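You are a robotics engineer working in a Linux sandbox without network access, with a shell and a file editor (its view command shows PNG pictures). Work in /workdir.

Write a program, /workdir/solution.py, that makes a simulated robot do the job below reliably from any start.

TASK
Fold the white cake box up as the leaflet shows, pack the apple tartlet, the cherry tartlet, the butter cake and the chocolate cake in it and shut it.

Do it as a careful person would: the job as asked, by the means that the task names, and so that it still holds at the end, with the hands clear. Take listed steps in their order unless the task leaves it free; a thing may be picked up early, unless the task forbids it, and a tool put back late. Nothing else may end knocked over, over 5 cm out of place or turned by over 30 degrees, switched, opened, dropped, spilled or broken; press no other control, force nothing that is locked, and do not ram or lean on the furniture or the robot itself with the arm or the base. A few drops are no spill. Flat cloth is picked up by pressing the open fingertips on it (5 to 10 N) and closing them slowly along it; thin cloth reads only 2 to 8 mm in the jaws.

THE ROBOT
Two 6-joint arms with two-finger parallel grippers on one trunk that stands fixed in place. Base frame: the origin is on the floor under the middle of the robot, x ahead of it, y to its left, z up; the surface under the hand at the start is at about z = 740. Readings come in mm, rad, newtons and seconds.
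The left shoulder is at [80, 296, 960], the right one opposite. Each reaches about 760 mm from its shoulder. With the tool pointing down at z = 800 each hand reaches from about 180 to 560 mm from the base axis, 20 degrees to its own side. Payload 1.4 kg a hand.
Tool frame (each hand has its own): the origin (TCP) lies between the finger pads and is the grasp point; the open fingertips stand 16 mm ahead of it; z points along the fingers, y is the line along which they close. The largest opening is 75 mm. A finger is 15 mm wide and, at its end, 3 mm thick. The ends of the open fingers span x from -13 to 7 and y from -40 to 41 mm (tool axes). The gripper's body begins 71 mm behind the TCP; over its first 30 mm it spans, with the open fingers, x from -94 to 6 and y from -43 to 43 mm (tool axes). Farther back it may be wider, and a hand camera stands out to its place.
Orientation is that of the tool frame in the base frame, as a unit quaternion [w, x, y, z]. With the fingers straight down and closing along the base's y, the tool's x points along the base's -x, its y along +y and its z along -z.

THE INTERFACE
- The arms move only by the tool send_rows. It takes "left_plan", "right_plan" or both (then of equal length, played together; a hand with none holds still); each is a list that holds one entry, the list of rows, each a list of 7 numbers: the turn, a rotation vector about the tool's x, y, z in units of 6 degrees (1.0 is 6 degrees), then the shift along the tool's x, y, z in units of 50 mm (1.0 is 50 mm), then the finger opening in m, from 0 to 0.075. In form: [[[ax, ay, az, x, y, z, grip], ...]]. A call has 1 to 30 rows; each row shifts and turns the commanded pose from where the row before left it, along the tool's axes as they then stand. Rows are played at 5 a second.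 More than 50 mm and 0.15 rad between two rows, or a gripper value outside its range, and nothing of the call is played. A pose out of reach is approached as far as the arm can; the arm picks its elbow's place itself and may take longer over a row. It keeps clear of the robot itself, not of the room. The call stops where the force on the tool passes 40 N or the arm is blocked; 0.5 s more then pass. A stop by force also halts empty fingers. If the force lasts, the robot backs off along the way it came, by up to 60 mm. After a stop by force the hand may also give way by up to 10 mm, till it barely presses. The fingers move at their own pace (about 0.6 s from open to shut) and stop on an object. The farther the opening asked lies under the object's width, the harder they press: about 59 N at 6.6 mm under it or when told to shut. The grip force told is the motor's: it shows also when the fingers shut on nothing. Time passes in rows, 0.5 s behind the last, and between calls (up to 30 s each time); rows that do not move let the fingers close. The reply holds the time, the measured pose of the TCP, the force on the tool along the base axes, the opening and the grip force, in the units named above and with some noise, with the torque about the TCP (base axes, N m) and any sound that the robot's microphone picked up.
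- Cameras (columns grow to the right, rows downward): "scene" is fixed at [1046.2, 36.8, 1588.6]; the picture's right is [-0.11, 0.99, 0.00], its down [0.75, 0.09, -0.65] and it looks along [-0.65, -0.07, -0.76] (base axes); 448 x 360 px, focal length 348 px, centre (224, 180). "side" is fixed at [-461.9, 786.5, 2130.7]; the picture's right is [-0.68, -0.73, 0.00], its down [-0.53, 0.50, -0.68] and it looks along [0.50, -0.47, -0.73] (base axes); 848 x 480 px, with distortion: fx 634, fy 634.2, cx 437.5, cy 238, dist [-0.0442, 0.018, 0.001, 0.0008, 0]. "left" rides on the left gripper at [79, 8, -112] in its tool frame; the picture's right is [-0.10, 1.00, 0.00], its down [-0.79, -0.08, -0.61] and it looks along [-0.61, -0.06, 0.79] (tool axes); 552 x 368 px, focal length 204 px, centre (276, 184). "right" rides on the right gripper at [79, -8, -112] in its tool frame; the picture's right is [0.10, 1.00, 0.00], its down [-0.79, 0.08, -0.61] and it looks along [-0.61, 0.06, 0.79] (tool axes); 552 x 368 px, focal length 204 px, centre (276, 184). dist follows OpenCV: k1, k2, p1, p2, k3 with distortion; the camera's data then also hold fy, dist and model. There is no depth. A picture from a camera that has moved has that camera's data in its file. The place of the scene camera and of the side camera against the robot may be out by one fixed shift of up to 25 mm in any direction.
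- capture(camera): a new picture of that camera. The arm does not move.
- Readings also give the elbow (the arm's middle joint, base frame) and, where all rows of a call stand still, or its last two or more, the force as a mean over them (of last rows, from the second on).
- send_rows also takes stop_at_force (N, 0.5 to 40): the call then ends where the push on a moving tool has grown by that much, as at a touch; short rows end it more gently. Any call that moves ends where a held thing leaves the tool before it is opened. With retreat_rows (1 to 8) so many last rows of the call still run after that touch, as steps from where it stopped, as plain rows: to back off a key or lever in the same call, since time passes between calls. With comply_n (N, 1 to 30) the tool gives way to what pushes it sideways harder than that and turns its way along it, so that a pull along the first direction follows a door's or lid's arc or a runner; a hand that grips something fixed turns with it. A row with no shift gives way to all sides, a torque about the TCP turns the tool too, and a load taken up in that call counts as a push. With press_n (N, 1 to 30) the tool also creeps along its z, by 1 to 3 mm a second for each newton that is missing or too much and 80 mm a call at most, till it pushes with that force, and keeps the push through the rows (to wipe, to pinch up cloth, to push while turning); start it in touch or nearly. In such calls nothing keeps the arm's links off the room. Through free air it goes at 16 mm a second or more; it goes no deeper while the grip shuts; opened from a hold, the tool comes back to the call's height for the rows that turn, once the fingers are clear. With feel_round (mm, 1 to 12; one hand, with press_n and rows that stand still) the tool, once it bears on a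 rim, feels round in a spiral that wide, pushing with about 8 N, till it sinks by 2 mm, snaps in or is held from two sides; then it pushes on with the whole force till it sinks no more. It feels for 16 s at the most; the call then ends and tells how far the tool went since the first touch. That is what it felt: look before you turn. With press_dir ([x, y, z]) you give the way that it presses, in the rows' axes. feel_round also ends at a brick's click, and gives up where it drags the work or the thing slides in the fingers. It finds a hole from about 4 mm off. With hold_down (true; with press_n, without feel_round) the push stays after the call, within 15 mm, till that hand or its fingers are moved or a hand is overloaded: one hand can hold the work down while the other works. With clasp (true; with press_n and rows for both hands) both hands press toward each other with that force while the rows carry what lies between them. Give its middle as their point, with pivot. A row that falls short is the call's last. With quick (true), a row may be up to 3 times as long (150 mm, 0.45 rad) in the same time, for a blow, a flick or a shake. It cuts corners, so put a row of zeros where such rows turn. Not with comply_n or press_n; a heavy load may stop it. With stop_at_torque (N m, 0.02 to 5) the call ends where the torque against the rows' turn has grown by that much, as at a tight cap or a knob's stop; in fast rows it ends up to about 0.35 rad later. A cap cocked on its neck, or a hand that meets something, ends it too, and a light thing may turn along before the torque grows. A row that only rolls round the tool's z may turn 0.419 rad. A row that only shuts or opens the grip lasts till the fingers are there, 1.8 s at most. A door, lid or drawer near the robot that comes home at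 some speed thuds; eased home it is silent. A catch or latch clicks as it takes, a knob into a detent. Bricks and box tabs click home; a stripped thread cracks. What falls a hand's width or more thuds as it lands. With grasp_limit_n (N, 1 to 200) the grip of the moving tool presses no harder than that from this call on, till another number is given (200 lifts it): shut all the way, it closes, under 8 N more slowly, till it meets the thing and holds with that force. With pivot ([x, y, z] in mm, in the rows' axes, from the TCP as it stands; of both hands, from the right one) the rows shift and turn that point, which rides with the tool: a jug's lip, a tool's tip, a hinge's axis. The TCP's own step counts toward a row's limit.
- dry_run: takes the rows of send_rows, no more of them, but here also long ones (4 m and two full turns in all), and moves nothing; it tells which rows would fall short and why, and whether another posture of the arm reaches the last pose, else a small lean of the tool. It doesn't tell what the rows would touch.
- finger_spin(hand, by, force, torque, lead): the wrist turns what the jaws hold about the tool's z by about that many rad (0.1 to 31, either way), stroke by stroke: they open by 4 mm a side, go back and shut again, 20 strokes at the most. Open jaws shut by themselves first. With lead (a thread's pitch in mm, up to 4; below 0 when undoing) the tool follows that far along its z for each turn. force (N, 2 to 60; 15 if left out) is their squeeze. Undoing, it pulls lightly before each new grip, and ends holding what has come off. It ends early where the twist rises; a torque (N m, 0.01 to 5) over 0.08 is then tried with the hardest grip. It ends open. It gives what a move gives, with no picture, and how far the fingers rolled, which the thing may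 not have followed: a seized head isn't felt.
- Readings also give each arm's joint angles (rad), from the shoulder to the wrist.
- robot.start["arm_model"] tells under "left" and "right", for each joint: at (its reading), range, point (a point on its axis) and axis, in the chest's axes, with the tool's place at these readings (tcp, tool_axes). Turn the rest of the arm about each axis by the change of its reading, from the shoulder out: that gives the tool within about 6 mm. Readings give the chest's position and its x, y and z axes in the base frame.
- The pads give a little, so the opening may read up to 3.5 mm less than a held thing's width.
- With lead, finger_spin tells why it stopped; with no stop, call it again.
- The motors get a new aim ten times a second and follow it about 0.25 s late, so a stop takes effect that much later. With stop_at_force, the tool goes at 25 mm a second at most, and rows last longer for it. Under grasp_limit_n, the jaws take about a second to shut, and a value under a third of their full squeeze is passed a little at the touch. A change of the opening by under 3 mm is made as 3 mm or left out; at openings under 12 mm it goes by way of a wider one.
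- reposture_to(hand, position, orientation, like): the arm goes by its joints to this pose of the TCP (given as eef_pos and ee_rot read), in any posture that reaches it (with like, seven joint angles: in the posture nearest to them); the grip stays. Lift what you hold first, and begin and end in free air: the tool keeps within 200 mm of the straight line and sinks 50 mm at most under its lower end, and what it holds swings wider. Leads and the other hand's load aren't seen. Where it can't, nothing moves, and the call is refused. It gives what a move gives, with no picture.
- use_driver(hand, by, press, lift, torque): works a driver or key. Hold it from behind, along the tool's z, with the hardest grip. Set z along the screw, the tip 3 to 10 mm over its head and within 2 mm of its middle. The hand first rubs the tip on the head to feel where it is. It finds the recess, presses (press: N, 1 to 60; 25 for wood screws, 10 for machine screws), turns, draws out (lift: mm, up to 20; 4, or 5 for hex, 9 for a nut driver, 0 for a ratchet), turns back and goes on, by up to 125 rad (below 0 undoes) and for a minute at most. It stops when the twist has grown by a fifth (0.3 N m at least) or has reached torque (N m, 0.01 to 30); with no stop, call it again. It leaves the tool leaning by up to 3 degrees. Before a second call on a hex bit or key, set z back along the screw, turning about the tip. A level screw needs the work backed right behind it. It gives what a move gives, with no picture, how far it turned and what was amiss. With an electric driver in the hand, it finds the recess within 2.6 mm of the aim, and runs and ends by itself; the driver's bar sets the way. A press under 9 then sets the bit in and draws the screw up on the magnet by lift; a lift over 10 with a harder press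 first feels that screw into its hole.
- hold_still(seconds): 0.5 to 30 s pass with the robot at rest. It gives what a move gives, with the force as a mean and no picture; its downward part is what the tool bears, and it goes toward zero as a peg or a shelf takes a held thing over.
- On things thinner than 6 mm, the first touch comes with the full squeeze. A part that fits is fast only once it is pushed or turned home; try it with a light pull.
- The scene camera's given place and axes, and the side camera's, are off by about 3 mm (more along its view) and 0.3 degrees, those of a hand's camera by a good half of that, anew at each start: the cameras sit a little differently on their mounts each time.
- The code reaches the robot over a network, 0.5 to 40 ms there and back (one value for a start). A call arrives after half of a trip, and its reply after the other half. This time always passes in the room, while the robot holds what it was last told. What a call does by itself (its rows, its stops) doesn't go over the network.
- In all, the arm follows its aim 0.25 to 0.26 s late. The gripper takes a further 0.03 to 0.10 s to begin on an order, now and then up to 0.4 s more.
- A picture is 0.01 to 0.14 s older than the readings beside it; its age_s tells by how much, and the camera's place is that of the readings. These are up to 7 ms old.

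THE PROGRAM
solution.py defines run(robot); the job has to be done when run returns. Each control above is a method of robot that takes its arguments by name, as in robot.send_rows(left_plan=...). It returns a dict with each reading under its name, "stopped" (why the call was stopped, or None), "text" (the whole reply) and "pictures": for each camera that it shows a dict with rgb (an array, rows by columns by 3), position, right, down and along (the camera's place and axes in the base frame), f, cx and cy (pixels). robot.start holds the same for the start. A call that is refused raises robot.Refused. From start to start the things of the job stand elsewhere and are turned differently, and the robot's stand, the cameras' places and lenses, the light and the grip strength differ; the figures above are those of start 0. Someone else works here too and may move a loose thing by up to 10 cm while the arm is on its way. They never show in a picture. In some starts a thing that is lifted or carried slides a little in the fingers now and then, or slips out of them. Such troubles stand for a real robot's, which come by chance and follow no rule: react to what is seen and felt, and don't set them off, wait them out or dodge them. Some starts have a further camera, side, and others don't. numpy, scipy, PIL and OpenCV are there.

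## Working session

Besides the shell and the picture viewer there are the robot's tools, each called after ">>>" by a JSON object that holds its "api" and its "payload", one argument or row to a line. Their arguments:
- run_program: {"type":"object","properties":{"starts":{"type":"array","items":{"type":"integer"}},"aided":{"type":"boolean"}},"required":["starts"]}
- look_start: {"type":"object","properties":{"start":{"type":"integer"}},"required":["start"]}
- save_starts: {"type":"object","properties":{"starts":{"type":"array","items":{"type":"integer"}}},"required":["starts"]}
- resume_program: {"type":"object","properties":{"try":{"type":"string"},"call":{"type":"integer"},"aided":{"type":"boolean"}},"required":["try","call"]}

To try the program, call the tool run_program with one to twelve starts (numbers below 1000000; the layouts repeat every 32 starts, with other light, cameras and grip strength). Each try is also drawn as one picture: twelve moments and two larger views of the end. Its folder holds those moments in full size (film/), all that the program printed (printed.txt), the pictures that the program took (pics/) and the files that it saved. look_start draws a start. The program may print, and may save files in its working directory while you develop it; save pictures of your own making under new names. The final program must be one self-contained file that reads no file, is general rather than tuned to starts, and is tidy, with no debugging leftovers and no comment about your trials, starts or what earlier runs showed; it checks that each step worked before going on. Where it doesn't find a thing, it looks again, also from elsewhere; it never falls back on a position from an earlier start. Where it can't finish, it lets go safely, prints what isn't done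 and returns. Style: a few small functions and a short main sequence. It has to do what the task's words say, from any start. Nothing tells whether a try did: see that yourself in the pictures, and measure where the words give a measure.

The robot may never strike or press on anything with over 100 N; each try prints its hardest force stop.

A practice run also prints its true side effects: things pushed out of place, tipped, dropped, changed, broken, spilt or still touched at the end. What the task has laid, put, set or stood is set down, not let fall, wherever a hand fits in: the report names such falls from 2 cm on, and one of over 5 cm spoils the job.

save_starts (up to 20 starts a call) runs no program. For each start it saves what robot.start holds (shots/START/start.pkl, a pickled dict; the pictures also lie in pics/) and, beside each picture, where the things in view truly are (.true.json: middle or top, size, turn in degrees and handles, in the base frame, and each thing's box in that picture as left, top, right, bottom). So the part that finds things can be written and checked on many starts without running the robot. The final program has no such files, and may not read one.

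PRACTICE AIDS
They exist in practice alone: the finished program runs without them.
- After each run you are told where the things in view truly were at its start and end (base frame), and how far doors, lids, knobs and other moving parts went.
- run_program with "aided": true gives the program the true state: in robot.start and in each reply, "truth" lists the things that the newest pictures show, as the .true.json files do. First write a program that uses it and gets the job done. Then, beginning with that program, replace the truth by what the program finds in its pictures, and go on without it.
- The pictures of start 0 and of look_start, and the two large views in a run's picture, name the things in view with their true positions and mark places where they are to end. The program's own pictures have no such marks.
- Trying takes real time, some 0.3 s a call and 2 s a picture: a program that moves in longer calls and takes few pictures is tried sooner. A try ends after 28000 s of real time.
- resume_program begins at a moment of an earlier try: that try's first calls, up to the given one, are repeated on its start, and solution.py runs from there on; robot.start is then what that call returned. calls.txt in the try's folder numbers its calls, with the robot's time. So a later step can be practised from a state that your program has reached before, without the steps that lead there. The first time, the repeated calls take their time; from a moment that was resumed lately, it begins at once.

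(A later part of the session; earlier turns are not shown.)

>>> {"api": "run_program", "payload": {
  "starts": [1,2,3,4,6,7,8,9,10,11,12,13],
  "aided": true
}}

```text
start 1: the program ran to its end; ended at 542 s after 227 calls; force stops 0; side effects: none; picture: runs/048_start1/film.png
truly, at the start (base frame, mm): white cake box middle [429.0, -17.0, 741.0], turned -68.0 degrees; apple tartlet middle [360.0, 259.0, 757.0], turned 4.0 degrees; white cake box inside top [431.0, -17.0, 743.0], turned -68.0 degrees; cherry tartlet middle [354.0, 345.0, 757.0], turned 44.0 degrees; butter cake middle [531.0, -291.0, 757.0], turned -100.0 degrees; chocolate cake middle [531.0, -377.0, 757.0], turned -60.0 degrees; white cake box left front ear middle [295.0, 48.0, 741.0], turned to -0.0 degrees (shut 90.0, open 0.0); white cake box left side middle [388.0, 85.0, 741.0], turned to 0.0 degrees (shut 90.0, open 0.0); white cake box left back ear middle [478.0, 121.0, 741.0], turned to 0.0 degrees (shut 90.0, open 0.0); white cake box front wall middle [338.0, -54.0, 741.0], turned to -0.0 degrees (shut 90.0, open 0.0); tartlet board middle [357.0, 302.0, 744.0], turned 4.0 degrees; white cake box wall top middle [313.0, -64.0, 741.0], turned to -0.0 degrees (shut 90.0, open 0.0); white cake box inner wall middle [289.0, -73.0, 741.0], turned to 0.0 degrees (shut 90.0, open 0.0); white cake box back wall middle [520.0, 19.0, 741.0], turned to -0.0 degrees (shut 90.0, open 0.0); white cake box left lid wing middle [571.0, 147.0, 741.0], turned to 0.0 degrees (shut 90.0, open 0.0); white cake box right front ear middle [377.0, -157.0, 741.0], turned to -0.0 degrees (shut 90.0, open 0.0)
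truly, at the end (base frame, mm): white cake box middle [421.0, -12.0, 742.0], turned -69.0 degrees; apple tartlet middle [360.0, 259.0, 757.0], turned 4.0 degrees; white cake box inside top [422.0, -11.0, 743.0], turned -69.0 degrees; cherry tartlet middle [354.0, 345.0, 757.0], turned 44.0 degrees; butter cake middle [531.0, -291.0, 757.0], turned -100.0 degrees; chocolate cake middle [531.0, -377.0, 757.0], turned -60.0 degrees; tartlet board middle [357.0, 302.0, 744.0], turned 4.0 degrees; white cake box right front ear middle [363.0, -137.0, 765.0], turned to -17.9 degrees (shut 90.0, open 0.0); white cake box inner wall middle [280.0, -66.0, 742.0], turned to -0.0 degrees (shut 90.0, open 0.0); white cake box wall top middle [304.0, -57.0, 742.0], turned to -0.0 degrees (shut 90.0, open 0.0); white cake box left side middle [389.0, 70.0, 765.0], turned to 86.5 degrees (shut 90.0, open 0.0); white cake box left front ear middle [294.0, 41.0, 765.0], turned to -12.8 degrees (shut 90.0, open 0.0); white cake box front wall middle [330.0, -47.0, 742.0], turned to 0.1 degrees (shut 90.0, open 0.0); white cake box right side middle [452.0, -94.0, 765.0], turned to 87.8 degrees (shut 90.0, open 0.0); cake board middle [531.0, -334.0, 744.0], turned -180.0 degrees; white cake box left back ear middle [477.0, 110.0, 765.0], turned to -12.8 degrees (shut 90.0, open 0.0)
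truly, parts that move: white cake box left front ear turns from 90 (shut) to 0 (open) degrees: -0 at the start, -29.2 to 0.1 on the way, -12.8 at the end; white cake box left side turns from 90 (shut) to 0 (open) degrees: 0 at the start, 0 to 147.1 on the way, 86.5 at the end; white cake box left back ear turns from 90 (shut) to 0 (open) degrees: 0 at the start, -29.1 to 0.5 on the way, -12.8 at the end; white cake box front wall turns from 90 (shut) to 0 (open) degrees: -0 at the start, -0 to 3.7 on the way, 0.1 at the end; white cake box wall top turns from 90 (shut) to 0 (open) degrees: -0 at the start, -0 to -0 on the way, -0 at the end; white cake box inner wall turns from 90 (shut) to 0 (open) degrees: 0 at the start, 0 to 0 on the way, -0 at the end; white cake box back wall turns from 90 (shut) to 0 (open) degrees: -0 at the start, -0.1 to 11.9 on the way, -0.1 at the end; white cake box left lid wing turns from 90 (shut) to 0 (open) degrees: 0 at the start, 0 to 1.4 on the way, 1.4 at the end
Not done: tuck right front ear
Not done: tuck right back ear
Not done: tuck left front ear
Not done: tuck left back ear
Not done: tip forward front
Not done: roll over front
Not done: lock tabs
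Not done: pry right wing
Not done: pry left wing
Not done: bend right wing
Not done: bend left wing
Not done: fold flap flap
Not done: pack cakes
Not done: shut lid

start 2: the program ran to its end; ended at 803 s after 316 calls; force stops 0; side effects: none; picture: runs/048_start2/film.png
truly, at the start (base frame, mm): white cake box middle [473.0, 197.0, 741.0], turned -70.0 degrees; apple tartlet middle [453.0, 519.0, 757.0], turned -161.0 degrees; white cake box inside top [474.0, 198.0, 743.0], turned -70.0 degrees; cherry tartlet middle [481.0, 438.0, 757.0], turned -121.0 degrees; butter cake middle [591.0, -238.0, 757.0], turned 120.0 degrees; chocolate cake middle [536.0, -172.0, 757.0], turned 160.0 degrees; tartlet board middle [467.0, 478.0, 744.0], turned -161.0 degrees; white cake box left front ear middle [341.0, 266.0, 741.0], turned to -0.0 degrees (shut 90.0, open 0.0); cake board middle [563.0, -205.0, 744.0], turned 40.0 degrees; white cake box left side middle [434.0, 301.0, 741.0], turned to 0.0 degrees (shut 90.0, open 0.0); white cake box left back ear middle [526.0, 334.0, 741.0], turned to 0.0 degrees (shut 90.0, open 0.0)
truly, at the end (base frame, mm): white cake box middle [339.0, -3.0, 742.0], turned -15.0 degrees; apple tartlet middle [453.0, 519.0, 757.0], turned -161.0 degrees; white cake box inside top [340.0, -2.0, 743.0], turned -15.0 degrees; cherry tartlet middle [481.0, 438.0, 757.0], turned -121.0 degrees; butter cake middle [591.0, -238.0, 757.0], turned 120.0 degrees; chocolate cake middle [536.0, -172.0, 757.0], turned 160.0 degrees; white cake box left lid wing middle [292.0, 209.0, 742.0], turned to 1.2 degrees (shut 90.0, open 0.0); white cake box inner wall middle [301.0, -148.0, 758.0], turned to 0.1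 degrees (shut 90.0, open 0.0); white cake box lid flap middle [411.0, 266.0, 742.0], turned to 0.1 degrees (shut 90.0, open 0.0); white cake box lid middle [388.0, 181.0, 742.0], turned to 0.1 degrees (shut 90.0, open 0.0); white cake box wall top middle [308.0, -123.0, 752.0], turned to 0.9 degrees (shut 90.0, open 0.0); white cake box left back ear middle [297.0, 83.0, 768.0], turned to 85.2 degrees (shut 90.0, open 0.0); white cake box front wall middle [315.0, -97.0, 746.0], turned to 11.7 degrees (shut 90.0, open 0.0); white cake box right front ear middle [378.0, -87.0, 767.0], turned to 90.0 degrees (shut 90.0, open 0.0); white cake box back wall middle [364.0, 91.0, 742.0], turned to -0.1 degrees (shut 90.0, open 0.0); white cake box left front ear middle [264.0, -55.0, 768.0], turned to 91.6 degrees (shut 90.0, open 0.0)
truly, parts that move: white cake box left front ear turns from 90 (shut) to 0 (open) degrees: -0 at the start, -13.8 to 156.7 on the way, 91.6 at the end; white cake box left side turns from 90 (shut) to 0 (open) degrees: 0 at the start, 0 to 141.1 on the way, 83.8 at the end; white cake box left back ear turns from 90 (shut) to 0 (open) degrees: 0 at the start, -13.8 to 155.2 on the way, 85.2 at the end; white cake box right front ear turns from 90 (shut) to 0 (open) degrees: -0 at the start, -26.7 to 154 on the way, 90 at the end; white cake box inner wall turns from 90 (shut) to 0 (open) degrees: 0 at the start, 0 to 2 on the way, 0.1 at the end; white cake box wall top turns from 90 (shut) to 0 (open) degrees: -0 at the start, -0.1 to 0.9 on the way, 0.9 at the end; white cake box front wall turns from 90 (shut) to 0 (open) degrees: -0 at the start, -3.8 to 33.7 on the way, 11.7 at the end; white cake box back wall turns from 90 (shut) to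 0 (open) degrees: -0 at the start, -5 to 9.9 on the way, -0.1 at the end
Not done: tip forward front
Not done: roll over front
Not done: lock tabs
Not done: pry right wing
Not done: pry left wing
Not done: bend right wing
Not done: bend left wing
Not done: fold flap flap
Not done: pack cakes
Not done: shut lid

start 3: the program ran to its end; ended at 538 s after 222 calls; force stops 0; side effects: none; picture: runs/048_start3/film.png
truly, at the start (base frame, mm): white cake box middle [408.0, -87.0, 741.0], turned -67.0 degrees; apple tartlet middle [370.0, 294.0, 757.0], turned 154.0 degrees; white cake box inside top [409.0, -86.0, 743.0], turned -67.0 degrees; cherry tartlet middle [333.0, 216.0, 757.0], turned -166.0 degrees; butter cake middle [507.0, -286.0, 757.0], turned -68.0 degrees; chocolate cake middle [554.0, -359.0, 757.0], turned -28.0 degrees; white cake box left front ear middle [273.0, -24.0, 741.0], turned to -0.0 degrees (shut 90.0, open 0.0); white cake box left side middle [365.0, 15.0, 741.0], turned to 0.0 degrees (shut 90.0, open 0.0); white cake box left back ear middle [455.0, 52.0, 741.0], turned to 0.0 degrees (shut 90.0, open 0.0); white cake box front wall middle [318.0, -125.0, 741.0], turned to -0.0 degrees (shut 90.0, open 0.0); white cake box wall top middle [293.0, -135.0, 741.0], turned to -0.0 degrees (shut 90.0, open 0.0); white cake box inner wall middle [268.0, -145.0, 741.0], turned to 0.0 degrees (shut 90.0, open 0.0); tartlet board middle [352.0, 255.0, 744.0], turned 154.0 degrees; white cake box back wall middle [498.0, -49.0, 741.0], turned to -0.0 degrees (shut 90.0, open 0.0); white cake box left lid wing middle [548.0, 79.0, 741.0], turned to 0.0 degrees (shut 90.0, open 0.0); white cake box right front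 ear middle [358.0, -227.0, 741.0], turned to -0.0 degrees (shut 90.0, open 0.0)
truly, at the end (base frame, mm): white cake box middle [402.0, -83.0, 742.0], turned -67.0 degrees; apple tartlet middle [370.0, 294.0, 757.0], turned 154.0 degrees; white cake box inside top [403.0, -82.0, 743.0], turned -67.0 degrees; cherry tartlet middle [333.0, 216.0, 757.0], turned -166.0 degrees; butter cake middle [507.0, -286.0, 757.0], turned -68.0 degrees; chocolate cake middle [554.0, -359.0, 757.0], turned -28.0 degrees; white cake box right front ear middle [356.0, -214.0, 766.0], turned to -35.8 degrees (shut 90.0, open 0.0); tartlet board middle [352.0, 255.0, 744.0], turned 154.0 degrees; white cake box inner wall middle [263.0, -143.0, 742.0], turned to -0.0 degrees (shut 90.0, open 0.0); white cake box wall top middle [287.0, -132.0, 742.0], turned to -0.0 degrees (shut 90.0, open 0.0); white cake box front wall middle [312.0, -122.0, 742.0], turned to 0.1 degrees (shut 90.0, open 0.0); white cake box right side middle [436.0, -161.0, 765.0], turned to 92.2 degrees (shut 90.0, open 0.0); white cake box left front ear middle [274.0, -26.0, 766.0], turned to -35.6 degrees (shut 90.0, open 0.0); cake board middle [531.0, -323.0, 744.0], turned -148.0 degrees; white cake box right back ear middle [526.0, -139.0, 766.0], turned to -35.9 degrees (shut 90.0, open 0.0); white cake box left back ear middle [446.0, 47.0, 766.0], turned to -36.0 degrees (shut 90.0, open 0.0)
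truly, parts that move: white cake box left front ear turns from 90 (shut) to 0 (open) degrees: -0 at the start, -68.4 to -0 on the way, -35.6 at the end; white cake box left side turns from 90 (shut) to 0 (open) degrees: 0 at the start, 0 to 157.9 on the way, 92.4 at the end; white cake box left back ear turns from 90 (shut) to 0 (open) degrees: 0 at the start, -69 to 0.8 on the way, -36 at the end; white cake box front wall turns from 90 (shut) to 0 (open) degrees: -0 at the start, -0 to 3.3 on the way, 0.1 at the end; white cake box wall top turns from 90 (shut) to 0 (open) degrees: -0 at the start, -0 to -0 on the way, -0 at the end; white cake box inner wall turns from 90 (shut) to 0 (open) degrees: 0 at the start, 0 to 0 on the way, -0 at the end; white cake box back wall turns from 90 (shut) to 0 (open) degrees: -0 at the start, -0.1 to 11.7 on the way, -0 at the end; white cake box left lid wing turns from 90 (shut) to 0 (open) degrees: 0 at the start, 0 to 4.1 on the way, 1.4 at the end
Not done: tuck right front ear
Not done: tuck right back ear
Not done: tuck left front ear
Not done: tuck left back ear
Not done: tip forward front
Not done: roll over front
Not done: lock tabs
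Not done: pry right wing
Not done: pry left wing
Not done: bend right wing
Not done: bend left wing
Not done: fold flap flap
Not done: pack cakes
Not done: shut lid

start 4: the program ran to its end; ended at 671 s after 325 calls; force stops 0; side effects: none; picture: runs/048_start4/film.png
truly, at the start (base frame, mm): white cake box middle [468.0, 69.0, 741.0], turned 95.0 degrees; apple tartlet middle [266.0, 327.0, 757.0], turned -82.0 degrees; white cake box inside top [467.0, 69.0, 743.0], turned 95.0 degrees; cherry tartlet middle [351.0, 339.0, 757.0], turned -42.0 degrees; butter cake middle [337.0, -260.0, 757.0], turned -126.0 degrees; chocolate cake middle [299.0, -338.0, 757.0], turned -86.0 degrees; white cake box left lid wing middle [285.0, -48.0, 741.0], turned to 0.0 degrees (shut 90.0, open 0.0); white cake box left back ear middle [382.0, -49.0, 741.0], turned to 0.0 degrees (shut 90.0, open 0.0); white cake box right lid wing middle [267.0, 151.0, 741.0], turned to 0.0 degrees (shut 90.0, open 0.0); white cake box right back ear middle [362.0, 170.0, 741.0], turned to 0.0 degrees (shut 90.0, open 0.0); white cake box lid middle [279.0, 52.0, 741.0], turned to 0.0 degrees (shut 90.0, open 0.0); white cake box back wall middle [371.0, 60.0, 741.0], turned to -0.0 degrees (shut 90.0, open 0.0); white cake box left side middle [478.0, -40.0, 741.0], turned to 0.0 degrees (shut 90.0, open 0.0); white cake box lid flap middle [191.0, 44.0, 741.0], turned to 0.0 degrees (shut 90.0, open 0.0); white cake box right side middle [458.0, 179.0, 741.0], turned to 0.0 degrees (shut 90.0, open 0.0); cake board middle [318.0, -299.0, 744.0], turned 154.0 degrees
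truly, at the end (base frame, mm): white cake box middle [322.0, -3.0, 742.0], turned -91.0 degrees; apple tartlet middle [266.0, 327.0, 757.0], turned -82.0 degrees; white cake box inside top [324.0, -3.0, 743.0], turned -91.0 degrees; cherry tartlet middle [351.0, 339.0, 757.0], turned -42.0 degrees; butter cake middle [337.0, -260.0, 757.0], turned -126.0 degrees; chocolate cake middle [299.0, -338.0, 757.0], turned -86.0 degrees; tartlet board middle [308.0, 333.0, 744.0], turned -82.0 degrees; cake board middle [318.0, -299.0, 744.0], turned 154.0 degrees; white cake box right side middle [321.0, -91.0, 765.0], turned to 87.0 degrees (shut 90.0, open 0.0); white cake box left side middle [324.0, 86.0, 765.0], turned to 83.6 degrees (shut 90.0, open 0.0); white cake box right front ear middle [249.0, -61.0, 767.0], turned to 87.0 degrees (shut 90.0, open 0.0); white cake box left front ear middle [254.0, 58.0, 768.0], turned to 91.7 degrees (shut 90.0, open 0.0); white cake box right back ear middle [391.0, -66.0, 766.0], turned to 92.3 degrees (shut 90.0, open 0.0); white cake box left back ear middle [395.0, 58.0, 768.0], turned to 88.6 degrees (shut 90.0, open 0.0); white cake box inner wall middle [243.0, -2.0, 791.0], turned to 63.4 degrees (shut 90.0, open 0.0); white cake box wall top middle [220.0, -1.0, 782.0], turned to 48.9 degrees (shut 90.0, open 0.0)
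truly, parts that move: white cake box left lid wing turns from 90 (shut) to 0 (open) degrees: 0 at the start, 0 to 3.6 on the way, 1.4 at the end; white cake box left back ear turns from 90 (shut) to 0 (open) degrees: 0 at the start, -12.4 to 150.9 on the way, 88.6 at the end; white cake box right lid wing turns from 90 (shut) to 0 (open) degrees: 0 at the start, 0 to 41.3 on the way, 9 at the end; white cake box right back ear turns from 90 (shut) to 0 (open) degrees: 0 at the start, -27.9 to 156.7 on the way, 92.3 at the end; white cake box lid turns from 90 (shut) to 0 (open) degrees: 0 at the start, -0.1 to 2.1 on the way, 0.2 at the end; white cake box back wall turns from 90 (shut) to 0 (open) degrees: -0 at the start, -1.8 to 12.9 on the way, -0 at the end; white cake box left side turns from 90 (shut) to 0 (open) degrees: 0 at the start, 0 to 140.4 on the way, 83.6 at the end; white cake box lid flap turns from 90 (shut) to 0 (open) degrees: 0 at the start, 0 to 0.2 on the way, 0.2 at the end
Not done: lock tabs
Not done: pry left wing
Not done: bend right wing
Not done: bend left wing
Not done: fold flap flap
Not done: pack cakes
Not done: shut lid

start 6: the program ran to its end; ended at 868 s after 418 calls; force stops 0; side effects: none; picture: runs/048_start6/film.png
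truly, at the start (base frame, mm): white cake box middle [405.0, -21.0, 741.0], turned -102.0 degrees; apple tartlet middle [394.0, 322.0, 757.0], turned -24.0 degrees; white cake box inside top [407.0, -21.0, 743.0], turned -102.0 degrees; cherry tartlet middle [429.0, 401.0, 757.0], turned 16.0 degrees; butter cake middle [332.0, -402.0, 757.0], turned 2.0 degrees; chocolate cake middle [416.0, -385.0, 757.0], turned 42.0 degrees; white cake box left front ear middle [331.0, 108.0, 741.0], turned to -0.0 degrees (shut 90.0, open 0.0); white cake box right front ear middle [284.0, -107.0, 741.0], turned to -0.0 degrees (shut 90.0, open 0.0); white cake box right side middle [381.0, -129.0, 741.0], turned to 0.0 degrees (shut 90.0, open 0.0); white cake box left side middle [429.0, 87.0, 741.0], turned to 0.0 degrees (shut 90.0, open 0.0); white cake box wall top middle [283.0, 6.0, 741.0], turned to -0.0 degrees (shut 90.0, open 0.0); white cake box inner wall middle [258.0, 12.0, 741.0], turned to 0.0 degrees (shut 90.0, open 0.0); white cake box front wall middle [310.0, 0.0, 741.0], turned to -0.0 degrees (shut 90.0, open 0.0); white cake box right back ear middle [476.0, -149.0, 741.0], turned to 0.0 degrees (shut 90.0, open 0.0); white cake box left back ear middle [524.0, 65.0, 741.0], turned to 0.0 degrees (shut 90.0, open 0.0); white cake box back wall middle [501.0, -42.0, 741.0], turned to -0.0 degrees (shut 90.0, open 0.0)
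truly, at the end (base frame, mm): white cake box middle [392.0, -2.0, 741.0], turned -160.0 degrees; apple tartlet middle [394.0, 322.0, 757.0], turned -24.0 degrees; white cake box inside top [393.0, -3.0, 743.0], turned -160.0 degrees; cherry tartlet middle [429.0, 401.0, 757.0], turned 16.0 degrees; butter cake middle [332.0, -402.0, 757.0], turned 2.0 degrees; chocolate cake middle [416.0, -385.0, 757.0], turned 42.0 degrees; white cake box right lid wing middle [369.0, -174.0, 832.0], turned to 92.6 degrees (shut 90.0, open 0.0); white cake box lid flap middle [465.0, -202.0, 879.0], turned to 59.2 degrees (shut 90.0, open 0.0); cake board middle [374.0, -393.0, 744.0], turned -78.0 degrees; tartlet board middle [412.0, 362.0, 744.0], turned -24.0 degrees; white cake box lid middle [448.0, -155.0, 816.0], turned to 0.2 degrees (shut 90.0, open 0.0); white cake box right back ear middle [360.0, -89.0, 765.0], turned to 88.7 degrees (shut 90.0, open 0.0); white cake box wall top middle [368.0, 65.0, 788.0], turned to 92.3 degrees (shut 90.0, open 0.0); white cake box front wall middle [367.0, 68.0, 765.0], turned to 89.4 degrees (shut 90.0, open 0.0); white cake box right front ear middle [314.0, 45.0, 765.0], turned to 89.6 degrees (shut 90.0, open 0.0); white cake box inner wall middle [369.0, 61.0, 765.0], turned to 86.9 degrees (shut 90.0, open 0.0)
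truly, parts that move: white cake box left front ear turns from 90 (shut) to 0 (open) degrees: -0 at the start, -20.8 to 153.4 on the way, 89.6 at the end; white cake box right front ear turns from 90 (shut) to 0 (open) degrees: -0 at the start, -30.7 to 153.9 on the way, 89.6 at the end; white cake box right side turns from 90 (shut) to 0 (open) degrees: 0 at the start, 0 to 147.4 on the way, 89.8 at the end; white cake box left side turns from 90 (shut) to 0 (open) degrees: 0 at the start, 0 to 143.6 on the way, 89.7 at the end; white cake box wall top turns from 90 (shut) to 0 (open) degrees: -0 at the start, -0.2 to 96.4 on the way, 92.3 at the end; white cake box inner wall turns from 90 (shut) to 0 (open) degrees: 0 at the start, 0 to 104.3 on the way, 86.9 at the end; white cake box front wall turns from 90 (shut) to 0 (open) degrees: -0 at the start, -0.1 to 90.7 on the way, 89.4 at the end; white cake box right back ear turns from 90 (shut) to 0 (open) degrees: 0 at the start, -30.7 to 150.8 on the way, 88.7 at the end
Not done: lock tabs
Not done: pack cakes
Not done: shut lid

start 7: the program ran to its end; ended at 798 s after 381 calls; force stops 0; side effects: none; picture: runs/048_start7/film.png
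truly, at the start (base frame, mm): white cake box middle [457.0, -94.0, 741.0], turned -99.0 degrees; apple tartlet middle [342.0, 184.0, 757.0], turned -53.0 degrees; white cake box inside top [458.0, -94.0, 743.0], turned -99.0 degrees; cherry tartlet middle [410.0, 236.0, 757.0], turned -13.0 degrees; butter cake middle [451.0, -289.0, 757.0], turned -174.0 degrees; chocolate cake middle [368.0, -312.0, 757.0], turned -134.0 degrees; white cake box left front ear middle [376.0, 31.0, 741.0], turned to -0.0 degrees (shut 90.0, open 0.0); white cake box inner wall middle [307.0, -69.0, 741.0], turned to 0.0 degrees (shut 90.0, open 0.0); white cake box wall top middle [334.0, -73.0, 741.0], turned to -0.0 degrees (shut 90.0, open 0.0); white cake box front wall middle [360.0, -78.0, 741.0], turned to -0.0 degrees (shut 90.0, open 0.0); white cake box right front ear middle [340.0, -186.0, 741.0], turned to -0.0 degrees (shut 90.0, open 0.0); tartlet board middle [376.0, 210.0, 744.0], turned -53.0 degrees; white cake box left side middle [475.0, 15.0, 741.0], turned to 0.0 degrees (shut 90.0, open 0.0); white cake box right side middle [439.0, -202.0, 741.0], turned to 0.0 degrees (shut 90.0, open 0.0); cake board middle [410.0, -300.0, 744.0], turned 106.0 degrees; white cake box right back ear middle [534.0, -218.0, 741.0], turned to 0.0 degrees (shut 90.0, open 0.0)
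truly, at the end (base frame, mm): white cake box middle [334.0, -3.0, 742.0], turned -91.0 degrees; apple tartlet middle [342.0, 184.0, 757.0], turned -53.0 degrees; white cake box inside top [336.0, -3.0, 743.0], turned -91.0 degrees; cherry tartlet middle [410.0, 236.0, 757.0], turned -13.0 degrees; butter cake middle [451.0, -289.0, 757.0], turned -174.0 degrees; chocolate cake middle [368.0, -312.0, 757.0], turned -134.0 degrees; cake board middle [410.0, -300.0, 744.0], turned 106.0 degrees; tartlet board middle [376.0, 210.0, 744.0], turned -53.0 degrees; white cake box right side middle [333.0, -89.0, 765.0], turned to 90.7 degrees (shut 90.0, open 0.0); white cake box left side middle [335.0, 85.0, 765.0], turned to 84.8 degrees (shut 90.0, open 0.0); white cake box right front ear middle [262.0, -59.0, 765.0], turned to 89.0 degrees (shut 90.0, open 0.0); white cake box left front ear middle [265.0, 57.0, 768.0], turned to 91.3 degrees (shut 90.0, open 0.0); white cake box right back ear middle [405.0, -64.0, 765.0], turned to 88.5 degrees (shut 90.0, open 0.0); white cake box left back ear middle [406.0, 58.0, 767.0], turned to 89.0 degrees (shut 90.0, open 0.0); white cake box inner wall middle [255.0, -2.0, 791.0], turned to 63.6 degrees (shut 90.0, open 0.0); white cake box wall top middle [232.0, -2.0, 782.0], turned to 49.6 degrees (shut 90.0, open 0.0)
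truly, parts that move: white cake box left front ear turns from 90 (shut) to 0 (open) degrees: -0 at the start, -17.4 to 154.8 on the way, 91.3 at the end; white cake box inner wall turns from 90 (shut) to 0 (open) degrees: 0 at the start, 0 to 108.9 on the way, 63.6 at the end; white cake box wall top turns from 90 (shut) to 0 (open) degrees: -0 at the start, -0.2 to 97.7 on the way, 49.6 at the end; white cake box front wall turns from 90 (shut) to 0 (open) degrees: -0 at the start, -2.1 to 90.6 on the way, 51.9 at the end; white cake box right front ear turns from 90 (shut) to 0 (open) degrees: -0 at the start, -69.2 to 151.1 on the way, 89 at the end; white cake box left side turns from 90 (shut) to 0 (open) degrees: 0 at the start, 0 to 142.4 on the way, 84.8 at the end; white cake box right side turns from 90 (shut) to 0 (open) degrees: 0 at the start, 0 to 158.6 on the way, 90.7 at the end; white cake box right back ear turns from 90 (shut) to 0 (open) degrees: 0 at the start, -71.6 to 150.6 on the way, 88.5 at the end
Not done: lock tabs
Not done: pry left wing
Not done: bend right wing
Not done: bend left wing
Not done: fold flap flap
Not done: pack cakes
Not done: shut lid

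start 8: the program ran to its end; ended at 355 s after 163 calls; force stops 0; side effects: none; picture: runs/048_start8/film.png
truly, at the start (base frame, mm): white cake box middle [335.0, -4.0, 741.0], turned -86.0 degrees; apple tartlet middle [340.0, 368.0, 757.0], turned 116.0 degrees; white cake box inside top [337.0, -4.0, 743.0], turned -86.0 degrees; cherry tartlet middle [262.0, 331.0, 757.0], turned 156.0 degrees; butter cake middle [554.0, -258.0, 757.0], turned 179.0 degrees; chocolate cake middle [469.0, -272.0, 757.0], turned -141.0 degrees; white cake box left side middle [327.0, 106.0, 741.0], turned to 0.0 degrees (shut 90.0, open 0.0); white cake box left front ear middle [228.0, 98.0, 741.0], turned to -0.0 degrees (shut 90.0, open 0.0); white cake box left back ear middle [424.0, 113.0, 741.0], turned to 0.0 degrees (shut 90.0, open 0.0); white cake box front wall middle [238.0, -11.0, 741.0], turned to -0.0 degrees (shut 90.0, open 0.0); white cake box wall top middle [211.0, -13.0, 741.0], turned to -0.0 degrees (shut 90.0, open 0.0); white cake box back wall middle [433.0, 3.0, 741.0], turned to -0.0 degrees (shut 90.0, open 0.0); white cake box inner wall middle [185.0, -15.0, 741.0], turned to 0.0 degrees (shut 90.0, open 0.0); white cake box left lid wing middle [521.0, 110.0, 741.0], turned to 0.0 degrees (shut 90.0, open 0.0); tartlet board middle [301.0, 349.0, 744.0], turned 116.0 degrees; white cake box right side middle [343.0, -114.0, 741.0], turned to 0.0 degrees (shut 90.0, open 0.0)
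truly, at the end (base frame, mm): white cake box middle [335.0, -3.0, 742.0], turned -86.0 degrees; apple tartlet middle [340.0, 368.0, 757.0], turned 116.0 degrees; white cake box inside top [337.0, -3.0, 743.0], turned -86.0 degrees; cherry tartlet middle [262.0, 331.0, 757.0], turned 156.0 degrees; butter cake middle [554.0, -258.0, 757.0], turned 179.0 degrees; chocolate cake middle [469.0, -272.0, 757.0], turned -141.0 degrees; tartlet board middle [301.0, 349.0, 744.0], turned 116.0 degrees; white cake box right front ear middle [243.0, -119.0, 743.0], turned to 0.2 degrees (shut 90.0, open 0.0); white cake box left side middle [328.0, 105.0, 751.0], turned to 24.4 degrees (shut 90.0, open 0.0); white cake box left front ear middle [228.0, 98.0, 751.0], turned to 0.1 degrees (shut 90.0, open 0.0); white cake box right side middle [343.0, -113.0, 743.0], turned to 4.5 degrees (shut 90.0, open 0.0); white cake box left back ear middle [425.0, 112.0, 751.0], turned to -0.6 degrees (shut 90.0, open 0.0); cake board middle [511.0, -265.0, 744.0], turned 99.0 degrees; white cake box right back ear middle [440.0, -106.0, 743.0], turned to 0.3 degrees (shut 90.0, open 0.0); white cake box front wall middle [238.0, -9.0, 742.0], turned to 0.9 degrees (shut 90.0, open 0.0); white cake box wall top middle [211.0, -11.0, 742.0], turned to -0.9 degrees (shut 90.0, open 0.0)
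truly, parts that move: white cake box left side turns from 90 (shut) to 0 (open) degrees: 0 at the start, -0.3 to 24.4 on the way, 24.4 at the end; white cake box left front ear turns from 90 (shut) to 0 (open) degrees: -0 at the start, -0.4 to 0.1 on the way, 0.1 at the end; white cake box left back ear turns from 90 (shut) to 0 (open) degrees: 0 at the start, -0.6 to 0 on the way, -0.6 at the end; white cake box front wall turns from 90 (shut) to 0 (open) degrees: -0 at the start, -0 to 1 on the way, 0.9 at the end; white cake box wall top turns from 90 (shut) to 0 (open) degrees: -0 at the start, -0.9 to -0 on the way, -0.9 at the end; white cake box back wall turns from 90 (shut) to 0 (open) degrees: -0 at the start, -0 to 0.3 on the way, 0 at the end; white cake box inner wall turns from 90 (shut) to 0 (open) degrees: 0 at the start, -1 to 0 on the way, -1 at the end; white cake box left lid wing turns from 90 (shut) to 0 (open) degrees: 0 at the start, 0 to 0 on the way, 0 at the end
Not done: pry right side
Not done: pry left side
Not done: bend right side
Not done: bend left side
Not done: tuck right front ear
Not done: tuck right back ear
Not done: tuck left front ear
Not done: tuck left back ear
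Not done: tip forward front
Not done: roll over front
Not done: lock tabs
Not done: pry right wing
Not done: pry left wing
Not done: bend right wing
Not done: bend left wing
Not done: fold flap flap
Not done: pack cakes
Not done: shut lid

start 9: the program ran to its end; ended at 461 s after 209 calls; force stops 0; side effects: none; picture: runs/048_start9/film.png
truly, at the start (base frame, mm): white cake box middle [408.0, -30.0, 741.0], turned -46.0 degrees; apple tartlet middle [275.0, 255.0, 757.0], turned -10.0 degrees; white cake box inside top [409.0, -29.0, 743.0], turned -46.0 degrees; cherry tartlet middle [290.0, 340.0, 757.0], turned 30.0 degrees; butter cake middle [400.0, -293.0, 757.0], turned -162.0 degrees; chocolate cake middle [324.0, -334.0, 757.0], turned -122.0 degrees; white cake box right front ear middle [412.0, -179.0, 741.0], turned to -0.0 degrees (shut 90.0, open 0.0); white cake box inner wall middle [299.0, -135.0, 741.0], turned to 0.0 degrees (shut 90.0, open 0.0); white cake box wall top middle [318.0, -116.0, 741.0], turned to -0.0 degrees (shut 90.0, open 0.0); white cake box left back ear middle [403.0, 116.0, 741.0], turned to 0.0 degrees (shut 90.0, open 0.0); white cake box front wall middle [337.0, -98.0, 741.0], turned to -0.0 degrees (shut 90.0, open 0.0); white cake box left lid wing middle [479.0, 175.0, 741.0], turned to 0.0 degrees (shut 90.0, open 0.0); cake board middle [362.0, -314.0, 744.0], turned 118.0 degrees; white cake box left side middle [332.0, 49.0, 741.0], turned to 0.0 degrees (shut 90.0, open 0.0); tartlet board middle [283.0, 298.0, 744.0], turned -10.0 degrees; white cake box right side middle [484.0, -110.0, 741.0], turned to 0.0 degrees (shut 90.0, open 0.0)
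truly, at the end (base frame, mm): white cake box middle [396.0, -29.0, 742.0], turned -51.0 degrees; apple tartlet middle [275.0, 255.0, 757.0], turned -10.0 degrees; white cake box inside top [398.0, -28.0, 743.0], turned -51.0 degrees; cherry tartlet middle [290.0, 340.0, 757.0], turned 30.0 degrees; butter cake middle [400.0, -293.0, 757.0], turned -162.0 degrees; chocolate cake middle [324.0, -334.0, 757.0], turned -122.0 degrees; tartlet board middle [283.0, 298.0, 744.0], turned -10.0 degrees; cake board middle [362.0, -314.0, 744.0], turned 118.0 degrees; white cake box right front ear middle [379.0, -164.0, 765.0], turned to -10.9 degrees (shut 90.0, open 0.0); white cake box inner wall middle [280.0, -125.0, 742.0], turned to -0.0 degrees (shut 90.0, open 0.0); white cake box wall top middle [300.0, -108.0, 742.0], turned to -0.0 degrees (shut 90.0, open 0.0); white cake box left back ear middle [408.0, 107.0, 765.0], turned to -24.0 degrees (shut 90.0, open 0.0); white cake box front wall middle [321.0, -91.0, 742.0], turned to 0.1 degrees (shut 90.0, open 0.0); white cake box left lid wing middle [483.0, 171.0, 742.0], turned to 1.4 degrees (shut 90.0, open 0.0); white cake box left side middle [342.0, 38.0, 765.0], turned to 89.7 degrees (shut 90.0, open 0.0); white cake box right side middle [452.0, -97.0, 765.0], turned to 85.7 degrees (shut 90.0, open 0.0)
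truly, parts that move: white cake box right front ear turns from 90 (shut) to 0 (open) degrees: -0 at the start, -24.9 to 0.4 on the way, -10.9 at the end; white cake box inner wall turns from 90 (shut) to 0 (open) degrees: 0 at the start, 0 to 0 on the way, -0 at the end; white cake box wall top turns from 90 (shut) to 0 (open) degrees: -0 at the start, -0 to -0 on the way, -0 at the end; white cake box left back ear turns from 90 (shut) to 0 (open) degrees: 0 at the start, -47.8 to 0.8 on the way, -24 at the end; white cake box front wall turns from 90 (shut) to 0 (open) degrees: -0 at the start, -0 to 4.3 on the way, 0.1 at the end; white cake box left lid wing turns from 90 (shut) to 0 (open) degrees: 0 at the start, 0 to 3.5 on the way, 1.4 at the end; white cake box left side turns from 90 (shut) to 0 (open) degrees: 0 at the start, 0 to 152.4 on the way, 89.7 at the end; white cake box right side turns from 90 (shut) to 0 (open) degrees: 0 at the start, 0 to 145.1 on the way, 85.7 at the end
Not done: pry left side
Not done: bend left side
Not done: tuck right front ear
Not done: tuck right back ear
Not done: tuck left front ear
Not done: tuck left back ear
Not done: tip forward front
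Not done: roll over front
Not done: lock tabs
Not done: pry right wing
Not done: pry left wing
Not done: bend right wing
Not done: bend left wing
Not done: fold flap flap
Not done: pack cakes
Not done: shut lid

start 10: the program ran to its end; ended at 522 s after 214 calls; force stops 0; side effects: none; picture: runs/048_start10/film.png
truly, at the start (base frame, mm): white cake box middle [391.0, 61.0, 741.0], turned -112.0 degrees; apple tartlet middle [317.0, 340.0, 757.0], turned -79.0 degrees; white cake box inside top [392.0, 60.0, 743.0], turned -112.0 degrees; cherry tartlet middle [401.0, 357.0, 757.0], turned -39.0 degrees; butter cake middle [327.0, -239.0, 757.0], turned -57.0 degrees; chocolate cake middle [385.0, -303.0, 757.0], turned -17.0 degrees; white cake box left front ear middle [340.0, 201.0, 741.0], turned to -0.0 degrees (shut 90.0, open 0.0); white cake box left side middle [433.0, 163.0, 741.0], turned to 0.0 degrees (shut 90.0, open 0.0); white cake box front wall middle [300.0, 98.0, 741.0], turned to -0.0 degrees (shut 90.0, open 0.0); tartlet board middle [359.0, 348.0, 744.0], turned -79.0 degrees; white cake box wall top middle [276.0, 108.0, 741.0], turned to -0.0 degrees (shut 90.0, open 0.0); white cake box inner wall middle [251.0, 118.0, 741.0], turned to 0.0 degrees (shut 90.0, open 0.0); white cake box left back ear middle [523.0, 125.0, 741.0], turned to 0.0 degrees (shut 90.0, open 0.0); white cake box right front ear middle [257.0, -3.0, 741.0], turned to -0.0 degrees (shut 90.0, open 0.0); white cake box right side middle [349.0, -41.0, 741.0], turned to 0.0 degrees (shut 90.0, open 0.0); white cake box back wall middle [481.0, 24.0, 741.0], turned to -0.0 degrees (shut 90.0, open 0.0)
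truly, at the end (base frame, mm): white cake box middle [400.0, 61.0, 742.0], turned -113.0 degrees; apple tartlet middle [317.0, 340.0, 757.0], turned -79.0 degrees; white cake box inside top [401.0, 61.0, 743.0], turned -113.0 degrees; cherry tartlet middle [401.0, 357.0, 757.0], turned -39.0 degrees; butter cake middle [327.0, -239.0, 757.0], turned -57.0 degrees; chocolate cake middle [385.0, -303.0, 757.0], turned -17.0 degrees; cake board middle [356.0, -271.0, 744.0], turned -137.0 degrees; tartlet board middle [359.0, 348.0, 744.0], turned -79.0 degrees; white cake box left front ear middle [345.0, 186.0, 765.0], turned to -8.9 degrees (shut 90.0, open 0.0); white cake box inner wall middle [261.0, 121.0, 742.0], turned to -0.0 degrees (shut 90.0, open 0.0); white cake box wall top middle [285.0, 110.0, 742.0], turned to -0.0 degrees (shut 90.0, open 0.0); white cake box front wall middle [310.0, 100.0, 742.0], turned to 0.1 degrees (shut 90.0, open 0.0); white cake box left side middle [435.0, 143.0, 765.0], turned to 84.9 degrees (shut 90.0, open 0.0); white cake box right front ear middle [285.0, 34.0, 766.0], turned to 36.5 degrees (shut 90.0, open 0.0); white cake box right side middle [365.0, -20.0, 765.0], turned to 86.8 degrees (shut 90.0, open 0.0); white cake box right back ear middle [452.0, -63.0, 765.0], turned to -13.2 degrees (shut 90.0, open 0.0)
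truly, parts that move: white cake box left front ear turns from 90 (shut) to 0 (open) degrees: -0 at the start, -22 to 0.1 on the way, -8.9 at the end; white cake box left side turns from 90 (shut) to 0 (open) degrees: 0 at the start, 0 to 144.2 on the way, 84.9 at the end; white cake box front wall turns from 90 (shut) to 0 (open) degrees: -0 at the start, -0 to 3.4 on the way, 0.1 at the end; white cake box wall top turns from 90 (shut) to 0 (open) degrees: -0 at the start, -0 to -0 on the way, -0 at the end; white cake box inner wall turns from 90 (shut) to 0 (open) degrees: 0 at the start, 0 to 0 on the way, -0 at the end; white cake box left back ear turns from 90 (shut) to 0 (open) degrees: 0 at the start, -22 to 0.5 on the way, -8.9 at the end; white cake box right front ear turns from 90 (shut) to 0 (open) degrees: -0 at the start, -28.1 to 76.8 on the way, 36.5 at the end; white cake box right side turns from 90 (shut) to 0 (open) degrees: 0 at the start, 0 to 146.8 on the way, 86.8 at the end
Not done: tuck right front ear
Not done: tuck right back ear
Not done: tuck left front ear
Not done: tuck left back ear
Not done: tip forward front
Not done: roll over front
Not done: lock tabs
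Not done: pry right wing
Not done: pry left wing
Not done: bend right wing
Not done: bend left wing
Not done: fold flap flap
Not done: pack cakes
Not done: shut lid

start 11: the program ran to its end; ended at 545 s after 232 calls; force stops 0; side effects: none; picture: runs/048_start11/film.png
truly, at the start (base frame, mm): white cake box middle [449.0, 70.0, 741.0], turned -97.0 degrees; apple tartlet middle [460.0, 279.0, 757.0], turned -61.0 degrees; white cake box inside top [451.0, 69.0, 743.0], turned -97.0 degrees; cherry tartlet middle [536.0, 320.0, 757.0], turned -21.0 degrees; butter cake middle [456.0, -280.0, 757.0], turned 106.0 degrees; chocolate cake middle [418.0, -203.0, 757.0], turned 146.0 degrees; white cake box left front ear middle [362.0, 190.0, 741.0], turned to -0.0 degrees (shut 90.0, open 0.0); white cake box front wall middle [352.0, 81.0, 741.0], turned to -0.0 degrees (shut 90.0, open 0.0); white cake box wall top middle [325.0, 84.0, 741.0], turned to -0.0 degrees (shut 90.0, open 0.0); white cake box left side middle [462.0, 179.0, 741.0], turned to 0.0 degrees (shut 90.0, open 0.0); white cake box inner wall middle [299.0, 87.0, 741.0], turned to 0.0 degrees (shut 90.0, open 0.0); white cake box right front ear middle [337.0, -28.0, 741.0], turned to -0.0 degrees (shut 90.0, open 0.0); white cake box right side middle [436.0, -40.0, 741.0], turned to 0.0 degrees (shut 90.0, open 0.0); tartlet board middle [498.0, 300.0, 744.0], turned -61.0 degrees; cake board middle [437.0, -242.0, 744.0], turned 26.0 degrees; white cake box left back ear middle [558.0, 168.0, 741.0], turned to 0.0 degrees (shut 90.0, open 0.0)
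truly, at the end (base frame, mm): white cake box middle [439.0, 60.0, 742.0], turned -100.0 degrees; apple tartlet middle [460.0, 279.0, 757.0], turned -61.0 degrees; white cake box inside top [440.0, 60.0, 743.0], turned -100.0 degrees; cherry tartlet middle [536.0, 320.0, 757.0], turned -21.0 degrees; butter cake middle [456.0, -280.0, 757.0], turned 106.0 degrees; chocolate cake middle [418.0, -203.0, 757.0], turned 146.0 degrees; white cake box left front ear middle [355.0, 166.0, 765.0], turned to -0.9 degrees (shut 90.0, open 0.0); cake board middle [437.0, -242.0, 744.0], turned 26.0 degrees; white cake box left side middle [454.0, 149.0, 765.0], turned to 82.2 degrees (shut 90.0, open 0.0); tartlet board middle [498.0, 300.0, 744.0], turned -61.0 degrees; white cake box inner wall middle [290.0, 85.0, 742.0], turned to -0.0 degrees (shut 90.0, open 0.0); white cake box wall top middle [316.0, 81.0, 742.0], turned to -0.0 degrees (shut 90.0, open 0.0); white cake box front wall middle [342.0, 77.0, 742.0], turned to 0.1 degrees (shut 90.0, open 0.0); white cake box right front ear middle [325.0, -12.0, 765.0], turned to -1.0 degrees (shut 90.0, open 0.0); white cake box right side middle [424.0, -28.0, 765.0], turned to 82.0 degrees (shut 90.0, open 0.0); white cake box left back ear middle [550.0, 133.0, 765.0], turned to -0.9 degrees (shut 90.0, open 0.0)
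truly, parts that move: white cake box left front ear turns from 90 (shut) to 0 (open) degrees: -0 at the start, -10.6 to -0 on the way, -0.9 at the end; white cake box front wall turns from 90 (shut) to 0 (open) degrees: -0 at the start, -0 to 3.3 on the way, 0.1 at the end; white cake box wall top turns from 90 (shut) to 0 (open) degrees: -0 at the start, -0 to -0 on the way, -0 at the end; white cake box left side turns from 90 (shut) to 0 (open) degrees: 0 at the start, 0 to 139.6 on the way, 82.2 at the end; white cake box inner wall turns from 90 (shut) to 0 (open) degrees: 0 at the start, 0 to 0 on the way, -0 at the end; white cake box right front ear turns from 90 (shut) to 0 (open) degrees: -0 at the start, -10.2 to -0 on the way, -1 at the end; white cake box right side turns from 90 (shut) to 0 (open) degrees: 0 at the start, 0 to 139.4 on the way, 82 at the end; white cake box left back ear turns from 90 (shut) to 0 (open) degrees: 0 at the start, -10.6 to 0.6 on the way, -0.9 at the end
Not done: tuck right front ear
Not done: tuck right back ear
Not done: tuck left front ear
Not done: tuck left back ear
Not done: tip forward front
Not done: roll over front
Not done: lock tabs
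Not done: pry right wing
Not done: pry left wing
Not done: bend right wing
Not done: bend left wing
Not done: fold flap flap
Not done: pack cakes
Not done: shut lid

start 12: the program ran to its end; ended at 870 s after 390 calls; force stops 0; side effects: none; picture: runs/048_start12/film.png
truly, at the start (base frame, mm): white cake box middle [447.0, -102.0, 741.0], turned -57.0 degrees; apple tartlet middle [442.0, 166.0, 757.0], turned 64.0 degrees; white cake box inside top [449.0, -101.0, 743.0], turned -57.0 degrees; cherry tartlet middle [365.0, 204.0, 757.0], turned 104.0 degrees; butter cake middle [332.0, -412.0, 757.0], turned -16.0 degrees; chocolate cake middle [418.0, -421.0, 757.0], turned 24.0 degrees; white cake box left front ear middle [304.0, -64.0, 741.0], turned to -0.0 degrees (shut 90.0, open 0.0); white cake box left side middle [387.0, -9.0, 741.0], turned to 0.0 degrees (shut 90.0, open 0.0); white cake box inner wall middle [321.0, -184.0, 741.0], turned to 0.0 degrees (shut 90.0, open 0.0); white cake box wall top middle [343.0, -169.0, 741.0], turned to -0.0 degrees (shut 90.0, open 0.0); white cake box front wall middle [365.0, -155.0, 741.0], turned to -0.0 degrees (shut 90.0, open 0.0); tartlet board middle [403.0, 185.0, 744.0], turned 64.0 degrees; white cake box right front ear middle [423.0, -248.0, 741.0], turned to -0.0 degrees (shut 90.0, open 0.0); white cake box left back ear middle [469.0, 44.0, 741.0], turned to 0.0 degrees (shut 90.0, open 0.0); cake board middle [375.0, -416.0, 744.0], turned -96.0 degrees; white cake box right side middle [507.0, -194.0, 741.0], turned to 0.0 degrees (shut 90.0, open 0.0)
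truly, at the end (base frame, mm): white cake box middle [433.0, -81.0, 742.0], turned -55.0 degrees; apple tartlet middle [442.0, 166.0, 757.0], turned 64.0 degrees; white cake box inside top [434.0, -80.0, 743.0], turned -55.0 degrees; cherry tartlet middle [365.0, 204.0, 757.0], turned 104.0 degrees; butter cake middle [332.0, -412.0, 757.0], turned -16.0 degrees; chocolate cake middle [418.0, -421.0, 757.0], turned 24.0 degrees; white cake box right front ear middle [402.0, -212.0, 765.0], turned to -1.0 degrees (shut 90.0, open 0.0); white cake box inner wall middle [309.0, -167.0, 742.0], turned to -0.0 degrees (shut 90.0, open 0.0); cake board middle [375.0, -416.0, 744.0], turned -96.0 degrees; white cake box wall top middle [330.0, -152.0, 742.0], turned to -0.0 degrees (shut 90.0, open 0.0); tartlet board middle [403.0, 185.0, 744.0], turned 64.0 degrees; white cake box front wall middle [352.0, -136.0, 742.0], turned to 0.0 degrees (shut 90.0, open 0.0); white cake box left front ear middle [296.0, -58.0, 763.0], turned to -8.8 degrees (shut 90.0, open 0.0); white cake box right side middle [484.0, -155.0, 765.0], turned to 81.5 degrees (shut 90.0, open 0.0); white cake box left back ear middle [458.0, 54.0, 763.0], turned to -8.8 degrees (shut 90.0, open 0.0); white cake box left side middle [380.0, -5.0, 764.0], turned to 75.9 degrees (shut 90.0, open 0.0)
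truly, parts that move: white cake box left front ear turns from 90 (shut) to 0 (open) degrees: -0 at the start, -21.4 to 0.5 on the way, -8.8 at the end; white cake box left side turns from 90 (shut) to 0 (open) degrees: 0 at the start, -0.1 to 143.7 on the way, 75.9 at the end; white cake box inner wall turns from 90 (shut) to 0 (open) degrees: 0 at the start, 0 to 0 on the way, -0 at the end; white cake box wall top turns from 90 (shut) to 0 (open) degrees: -0 at the start, -0 to -0 on the way, -0 at the end; white cake box front wall turns from 90 (shut) to 0 (open) degrees: -0 at the start, -0 to 4.2 on the way, 0 at the end; white cake box right front ear turns from 90 (shut) to 0 (open) degrees: -0 at the start, -8 to 0.4 on the way, -1 at the end; white cake box left back ear turns from 90 (shut) to 0 (open) degrees: 0 at the start, -21.3 to 0.3 on the way, -8.8 at the end; white cake box right side turns from 90 (shut) to 0 (open) degrees: 0 at the start, 0 to 138.4 on the way, 81.5 at the end
Not done: bend left side
Not done: tuck right front ear
Not done: tuck right back ear
Not done: tuck left front ear
Not done: tuck left back ear
Not done: tip forward front
Not done: roll over front
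Not done: lock tabs
Not done: pry right wing
Not done: pry left wing
Not done: bend right wing
Not done: bend left wing
Not done: fold flap flap
Not done: pack cakes
Not done: shut lid

start 13: the program ran to its end; ended at 780 s after 369 calls; force stops 0; side effects: tartlet board was pushed out of place; picture: runs/048_start13/film.png
truly, at the start (base frame, mm): white cake box middle [464.0, 5.0, 741.0], turned -60.0 degrees; apple tartlet middle [501.0, 350.0, 757.0], turned 68.0 degrees; white cake box inside top [465.0, 6.0, 743.0], turned -60.0 degrees; cherry tartlet middle [421.0, 383.0, 757.0], turned 108.0 degrees; butter cake middle [532.0, -303.0, 757.0], turned 75.0 degrees; chocolate cake middle [540.0, -217.0, 757.0], turned 115.0 degrees; white cake box inner wall middle [333.0, -70.0, 741.0], turned to 0.0 degrees (shut 90.0, open 0.0); white cake box wall top middle [356.0, -57.0, 741.0], turned to -0.0 degrees (shut 90.0, open 0.0); white cake box front wall middle [379.0, -44.0, 741.0], turned to -0.0 degrees (shut 90.0, open 0.0); white cake box right front ear middle [432.0, -140.0, 741.0], turned to -0.0 degrees (shut 90.0, open 0.0); white cake box left front ear middle [322.0, 51.0, 741.0], turned to -0.0 degrees (shut 90.0, open 0.0); white cake box right side middle [519.0, -90.0, 741.0], turned to 0.0 degrees (shut 90.0, open 0.0); white cake box left side middle [409.0, 101.0, 741.0], turned to 0.0 degrees (shut 90.0, open 0.0); cake board middle [536.0, -260.0, 744.0], turned -5.0 degrees; white cake box back wall middle [548.0, 54.0, 741.0], turned to -0.0 degrees (shut 90.0, open 0.0); tartlet board middle [461.0, 367.0, 744.0], turned 68.0 degrees
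truly, at the end (base frame, mm): white cake box middle [307.0, 35.0, 742.0], turned 51.0 degrees; apple tartlet middle [363.0, 421.0, 757.0], turned 27.0 degrees; white cake box inside top [306.0, 36.0, 744.0], turned 51.0 degrees; cherry tartlet middle [324.0, 497.0, 757.0], turned 68.0 degrees; butter cake middle [532.0, -303.0, 757.0], turned 75.0 degrees; chocolate cake middle [540.0, -217.0, 757.0], turned 115.0 degrees; white cake box right lid wing middle [220.0, 234.0, 743.0], turned to 8.7 degrees (shut 90.0, open 0.0); white cake box right back ear middle [292.0, 129.0, 770.0], turned to 88.3 degrees (shut 90.0, open 0.0); tartlet board middle [343.0, 461.0, 744.0], turned 27.0 degrees; white cake box lid middle [160.0, 155.0, 740.0], turned to -0.7 degrees (shut 90.0, open 0.0); white cake box right side middle [364.0, 105.0, 766.0], turned to 80.4 degrees (shut 90.0, open 0.0); white cake box left front ear middle [323.0, -68.0, 775.0], turned to 77.5 degrees (shut 90.0, open 0.0); white cake box lid flap middle [92.0, 210.0, 738.0], turned to 0.1 degrees (shut 90.0, open 0.0); white cake box back wall middle [232.0, 96.0, 742.0], turned to -0.8 degrees (shut 90.0, open 0.0); white cake box left side middle [247.0, -40.0, 763.0], turned to 66.4 degrees (shut 90.0, open 0.0); white cake box inner wall middle [395.0, -38.0, 802.0], turned to 12.9 degrees (shut 90.0, open 0.0)
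truly, parts that move: white cake box inner wall turns from 90 (shut) to 0 (open) degrees: 0 at the start, -8.3 to 111.8 on the way, 12.9 at the end; white cake box wall top turns from 90 (shut) to 0 (open) degrees: -0 at the start, -0.2 to 79.8 on the way, 34.6 at the end; white cake box front wall turns from 90 (shut) to 0 (open) degrees: -0 at the start, -1 to 92.5 on the way, 39.1 at the end; white cake box right front ear turns from 90 (shut) to 0 (open) degrees: -0 at the start, -6.6 to 153.9 on the way, 83.5 at the end; white cake box left front ear turns from 90 (shut) to 0 (open) degrees: -0 at the start, -36.4 to 157.1 on the way, 77.5 at the end; white cake box right side turns from 90 (shut) to 0 (open) degrees: 0 at the start, 0 to 137.7 on the way, 80.4 at the end; white cake box left side turns from 90 (shut) to 0 (open) degrees: 0 at the start, 0 to 148.7 on the way, 66.4 at the end; white cake box back wall turns from 90 (shut) to 0 (open) degrees: -0 at the start, -9.6 to 12 on the way, -0.8 at the end
Not done: lock tabs
Not done: pry left wing
Not done: bend right wing
Not done: bend left wing
Not done: fold flap flap
Not done: pack cakes
Not done: shut lid
```

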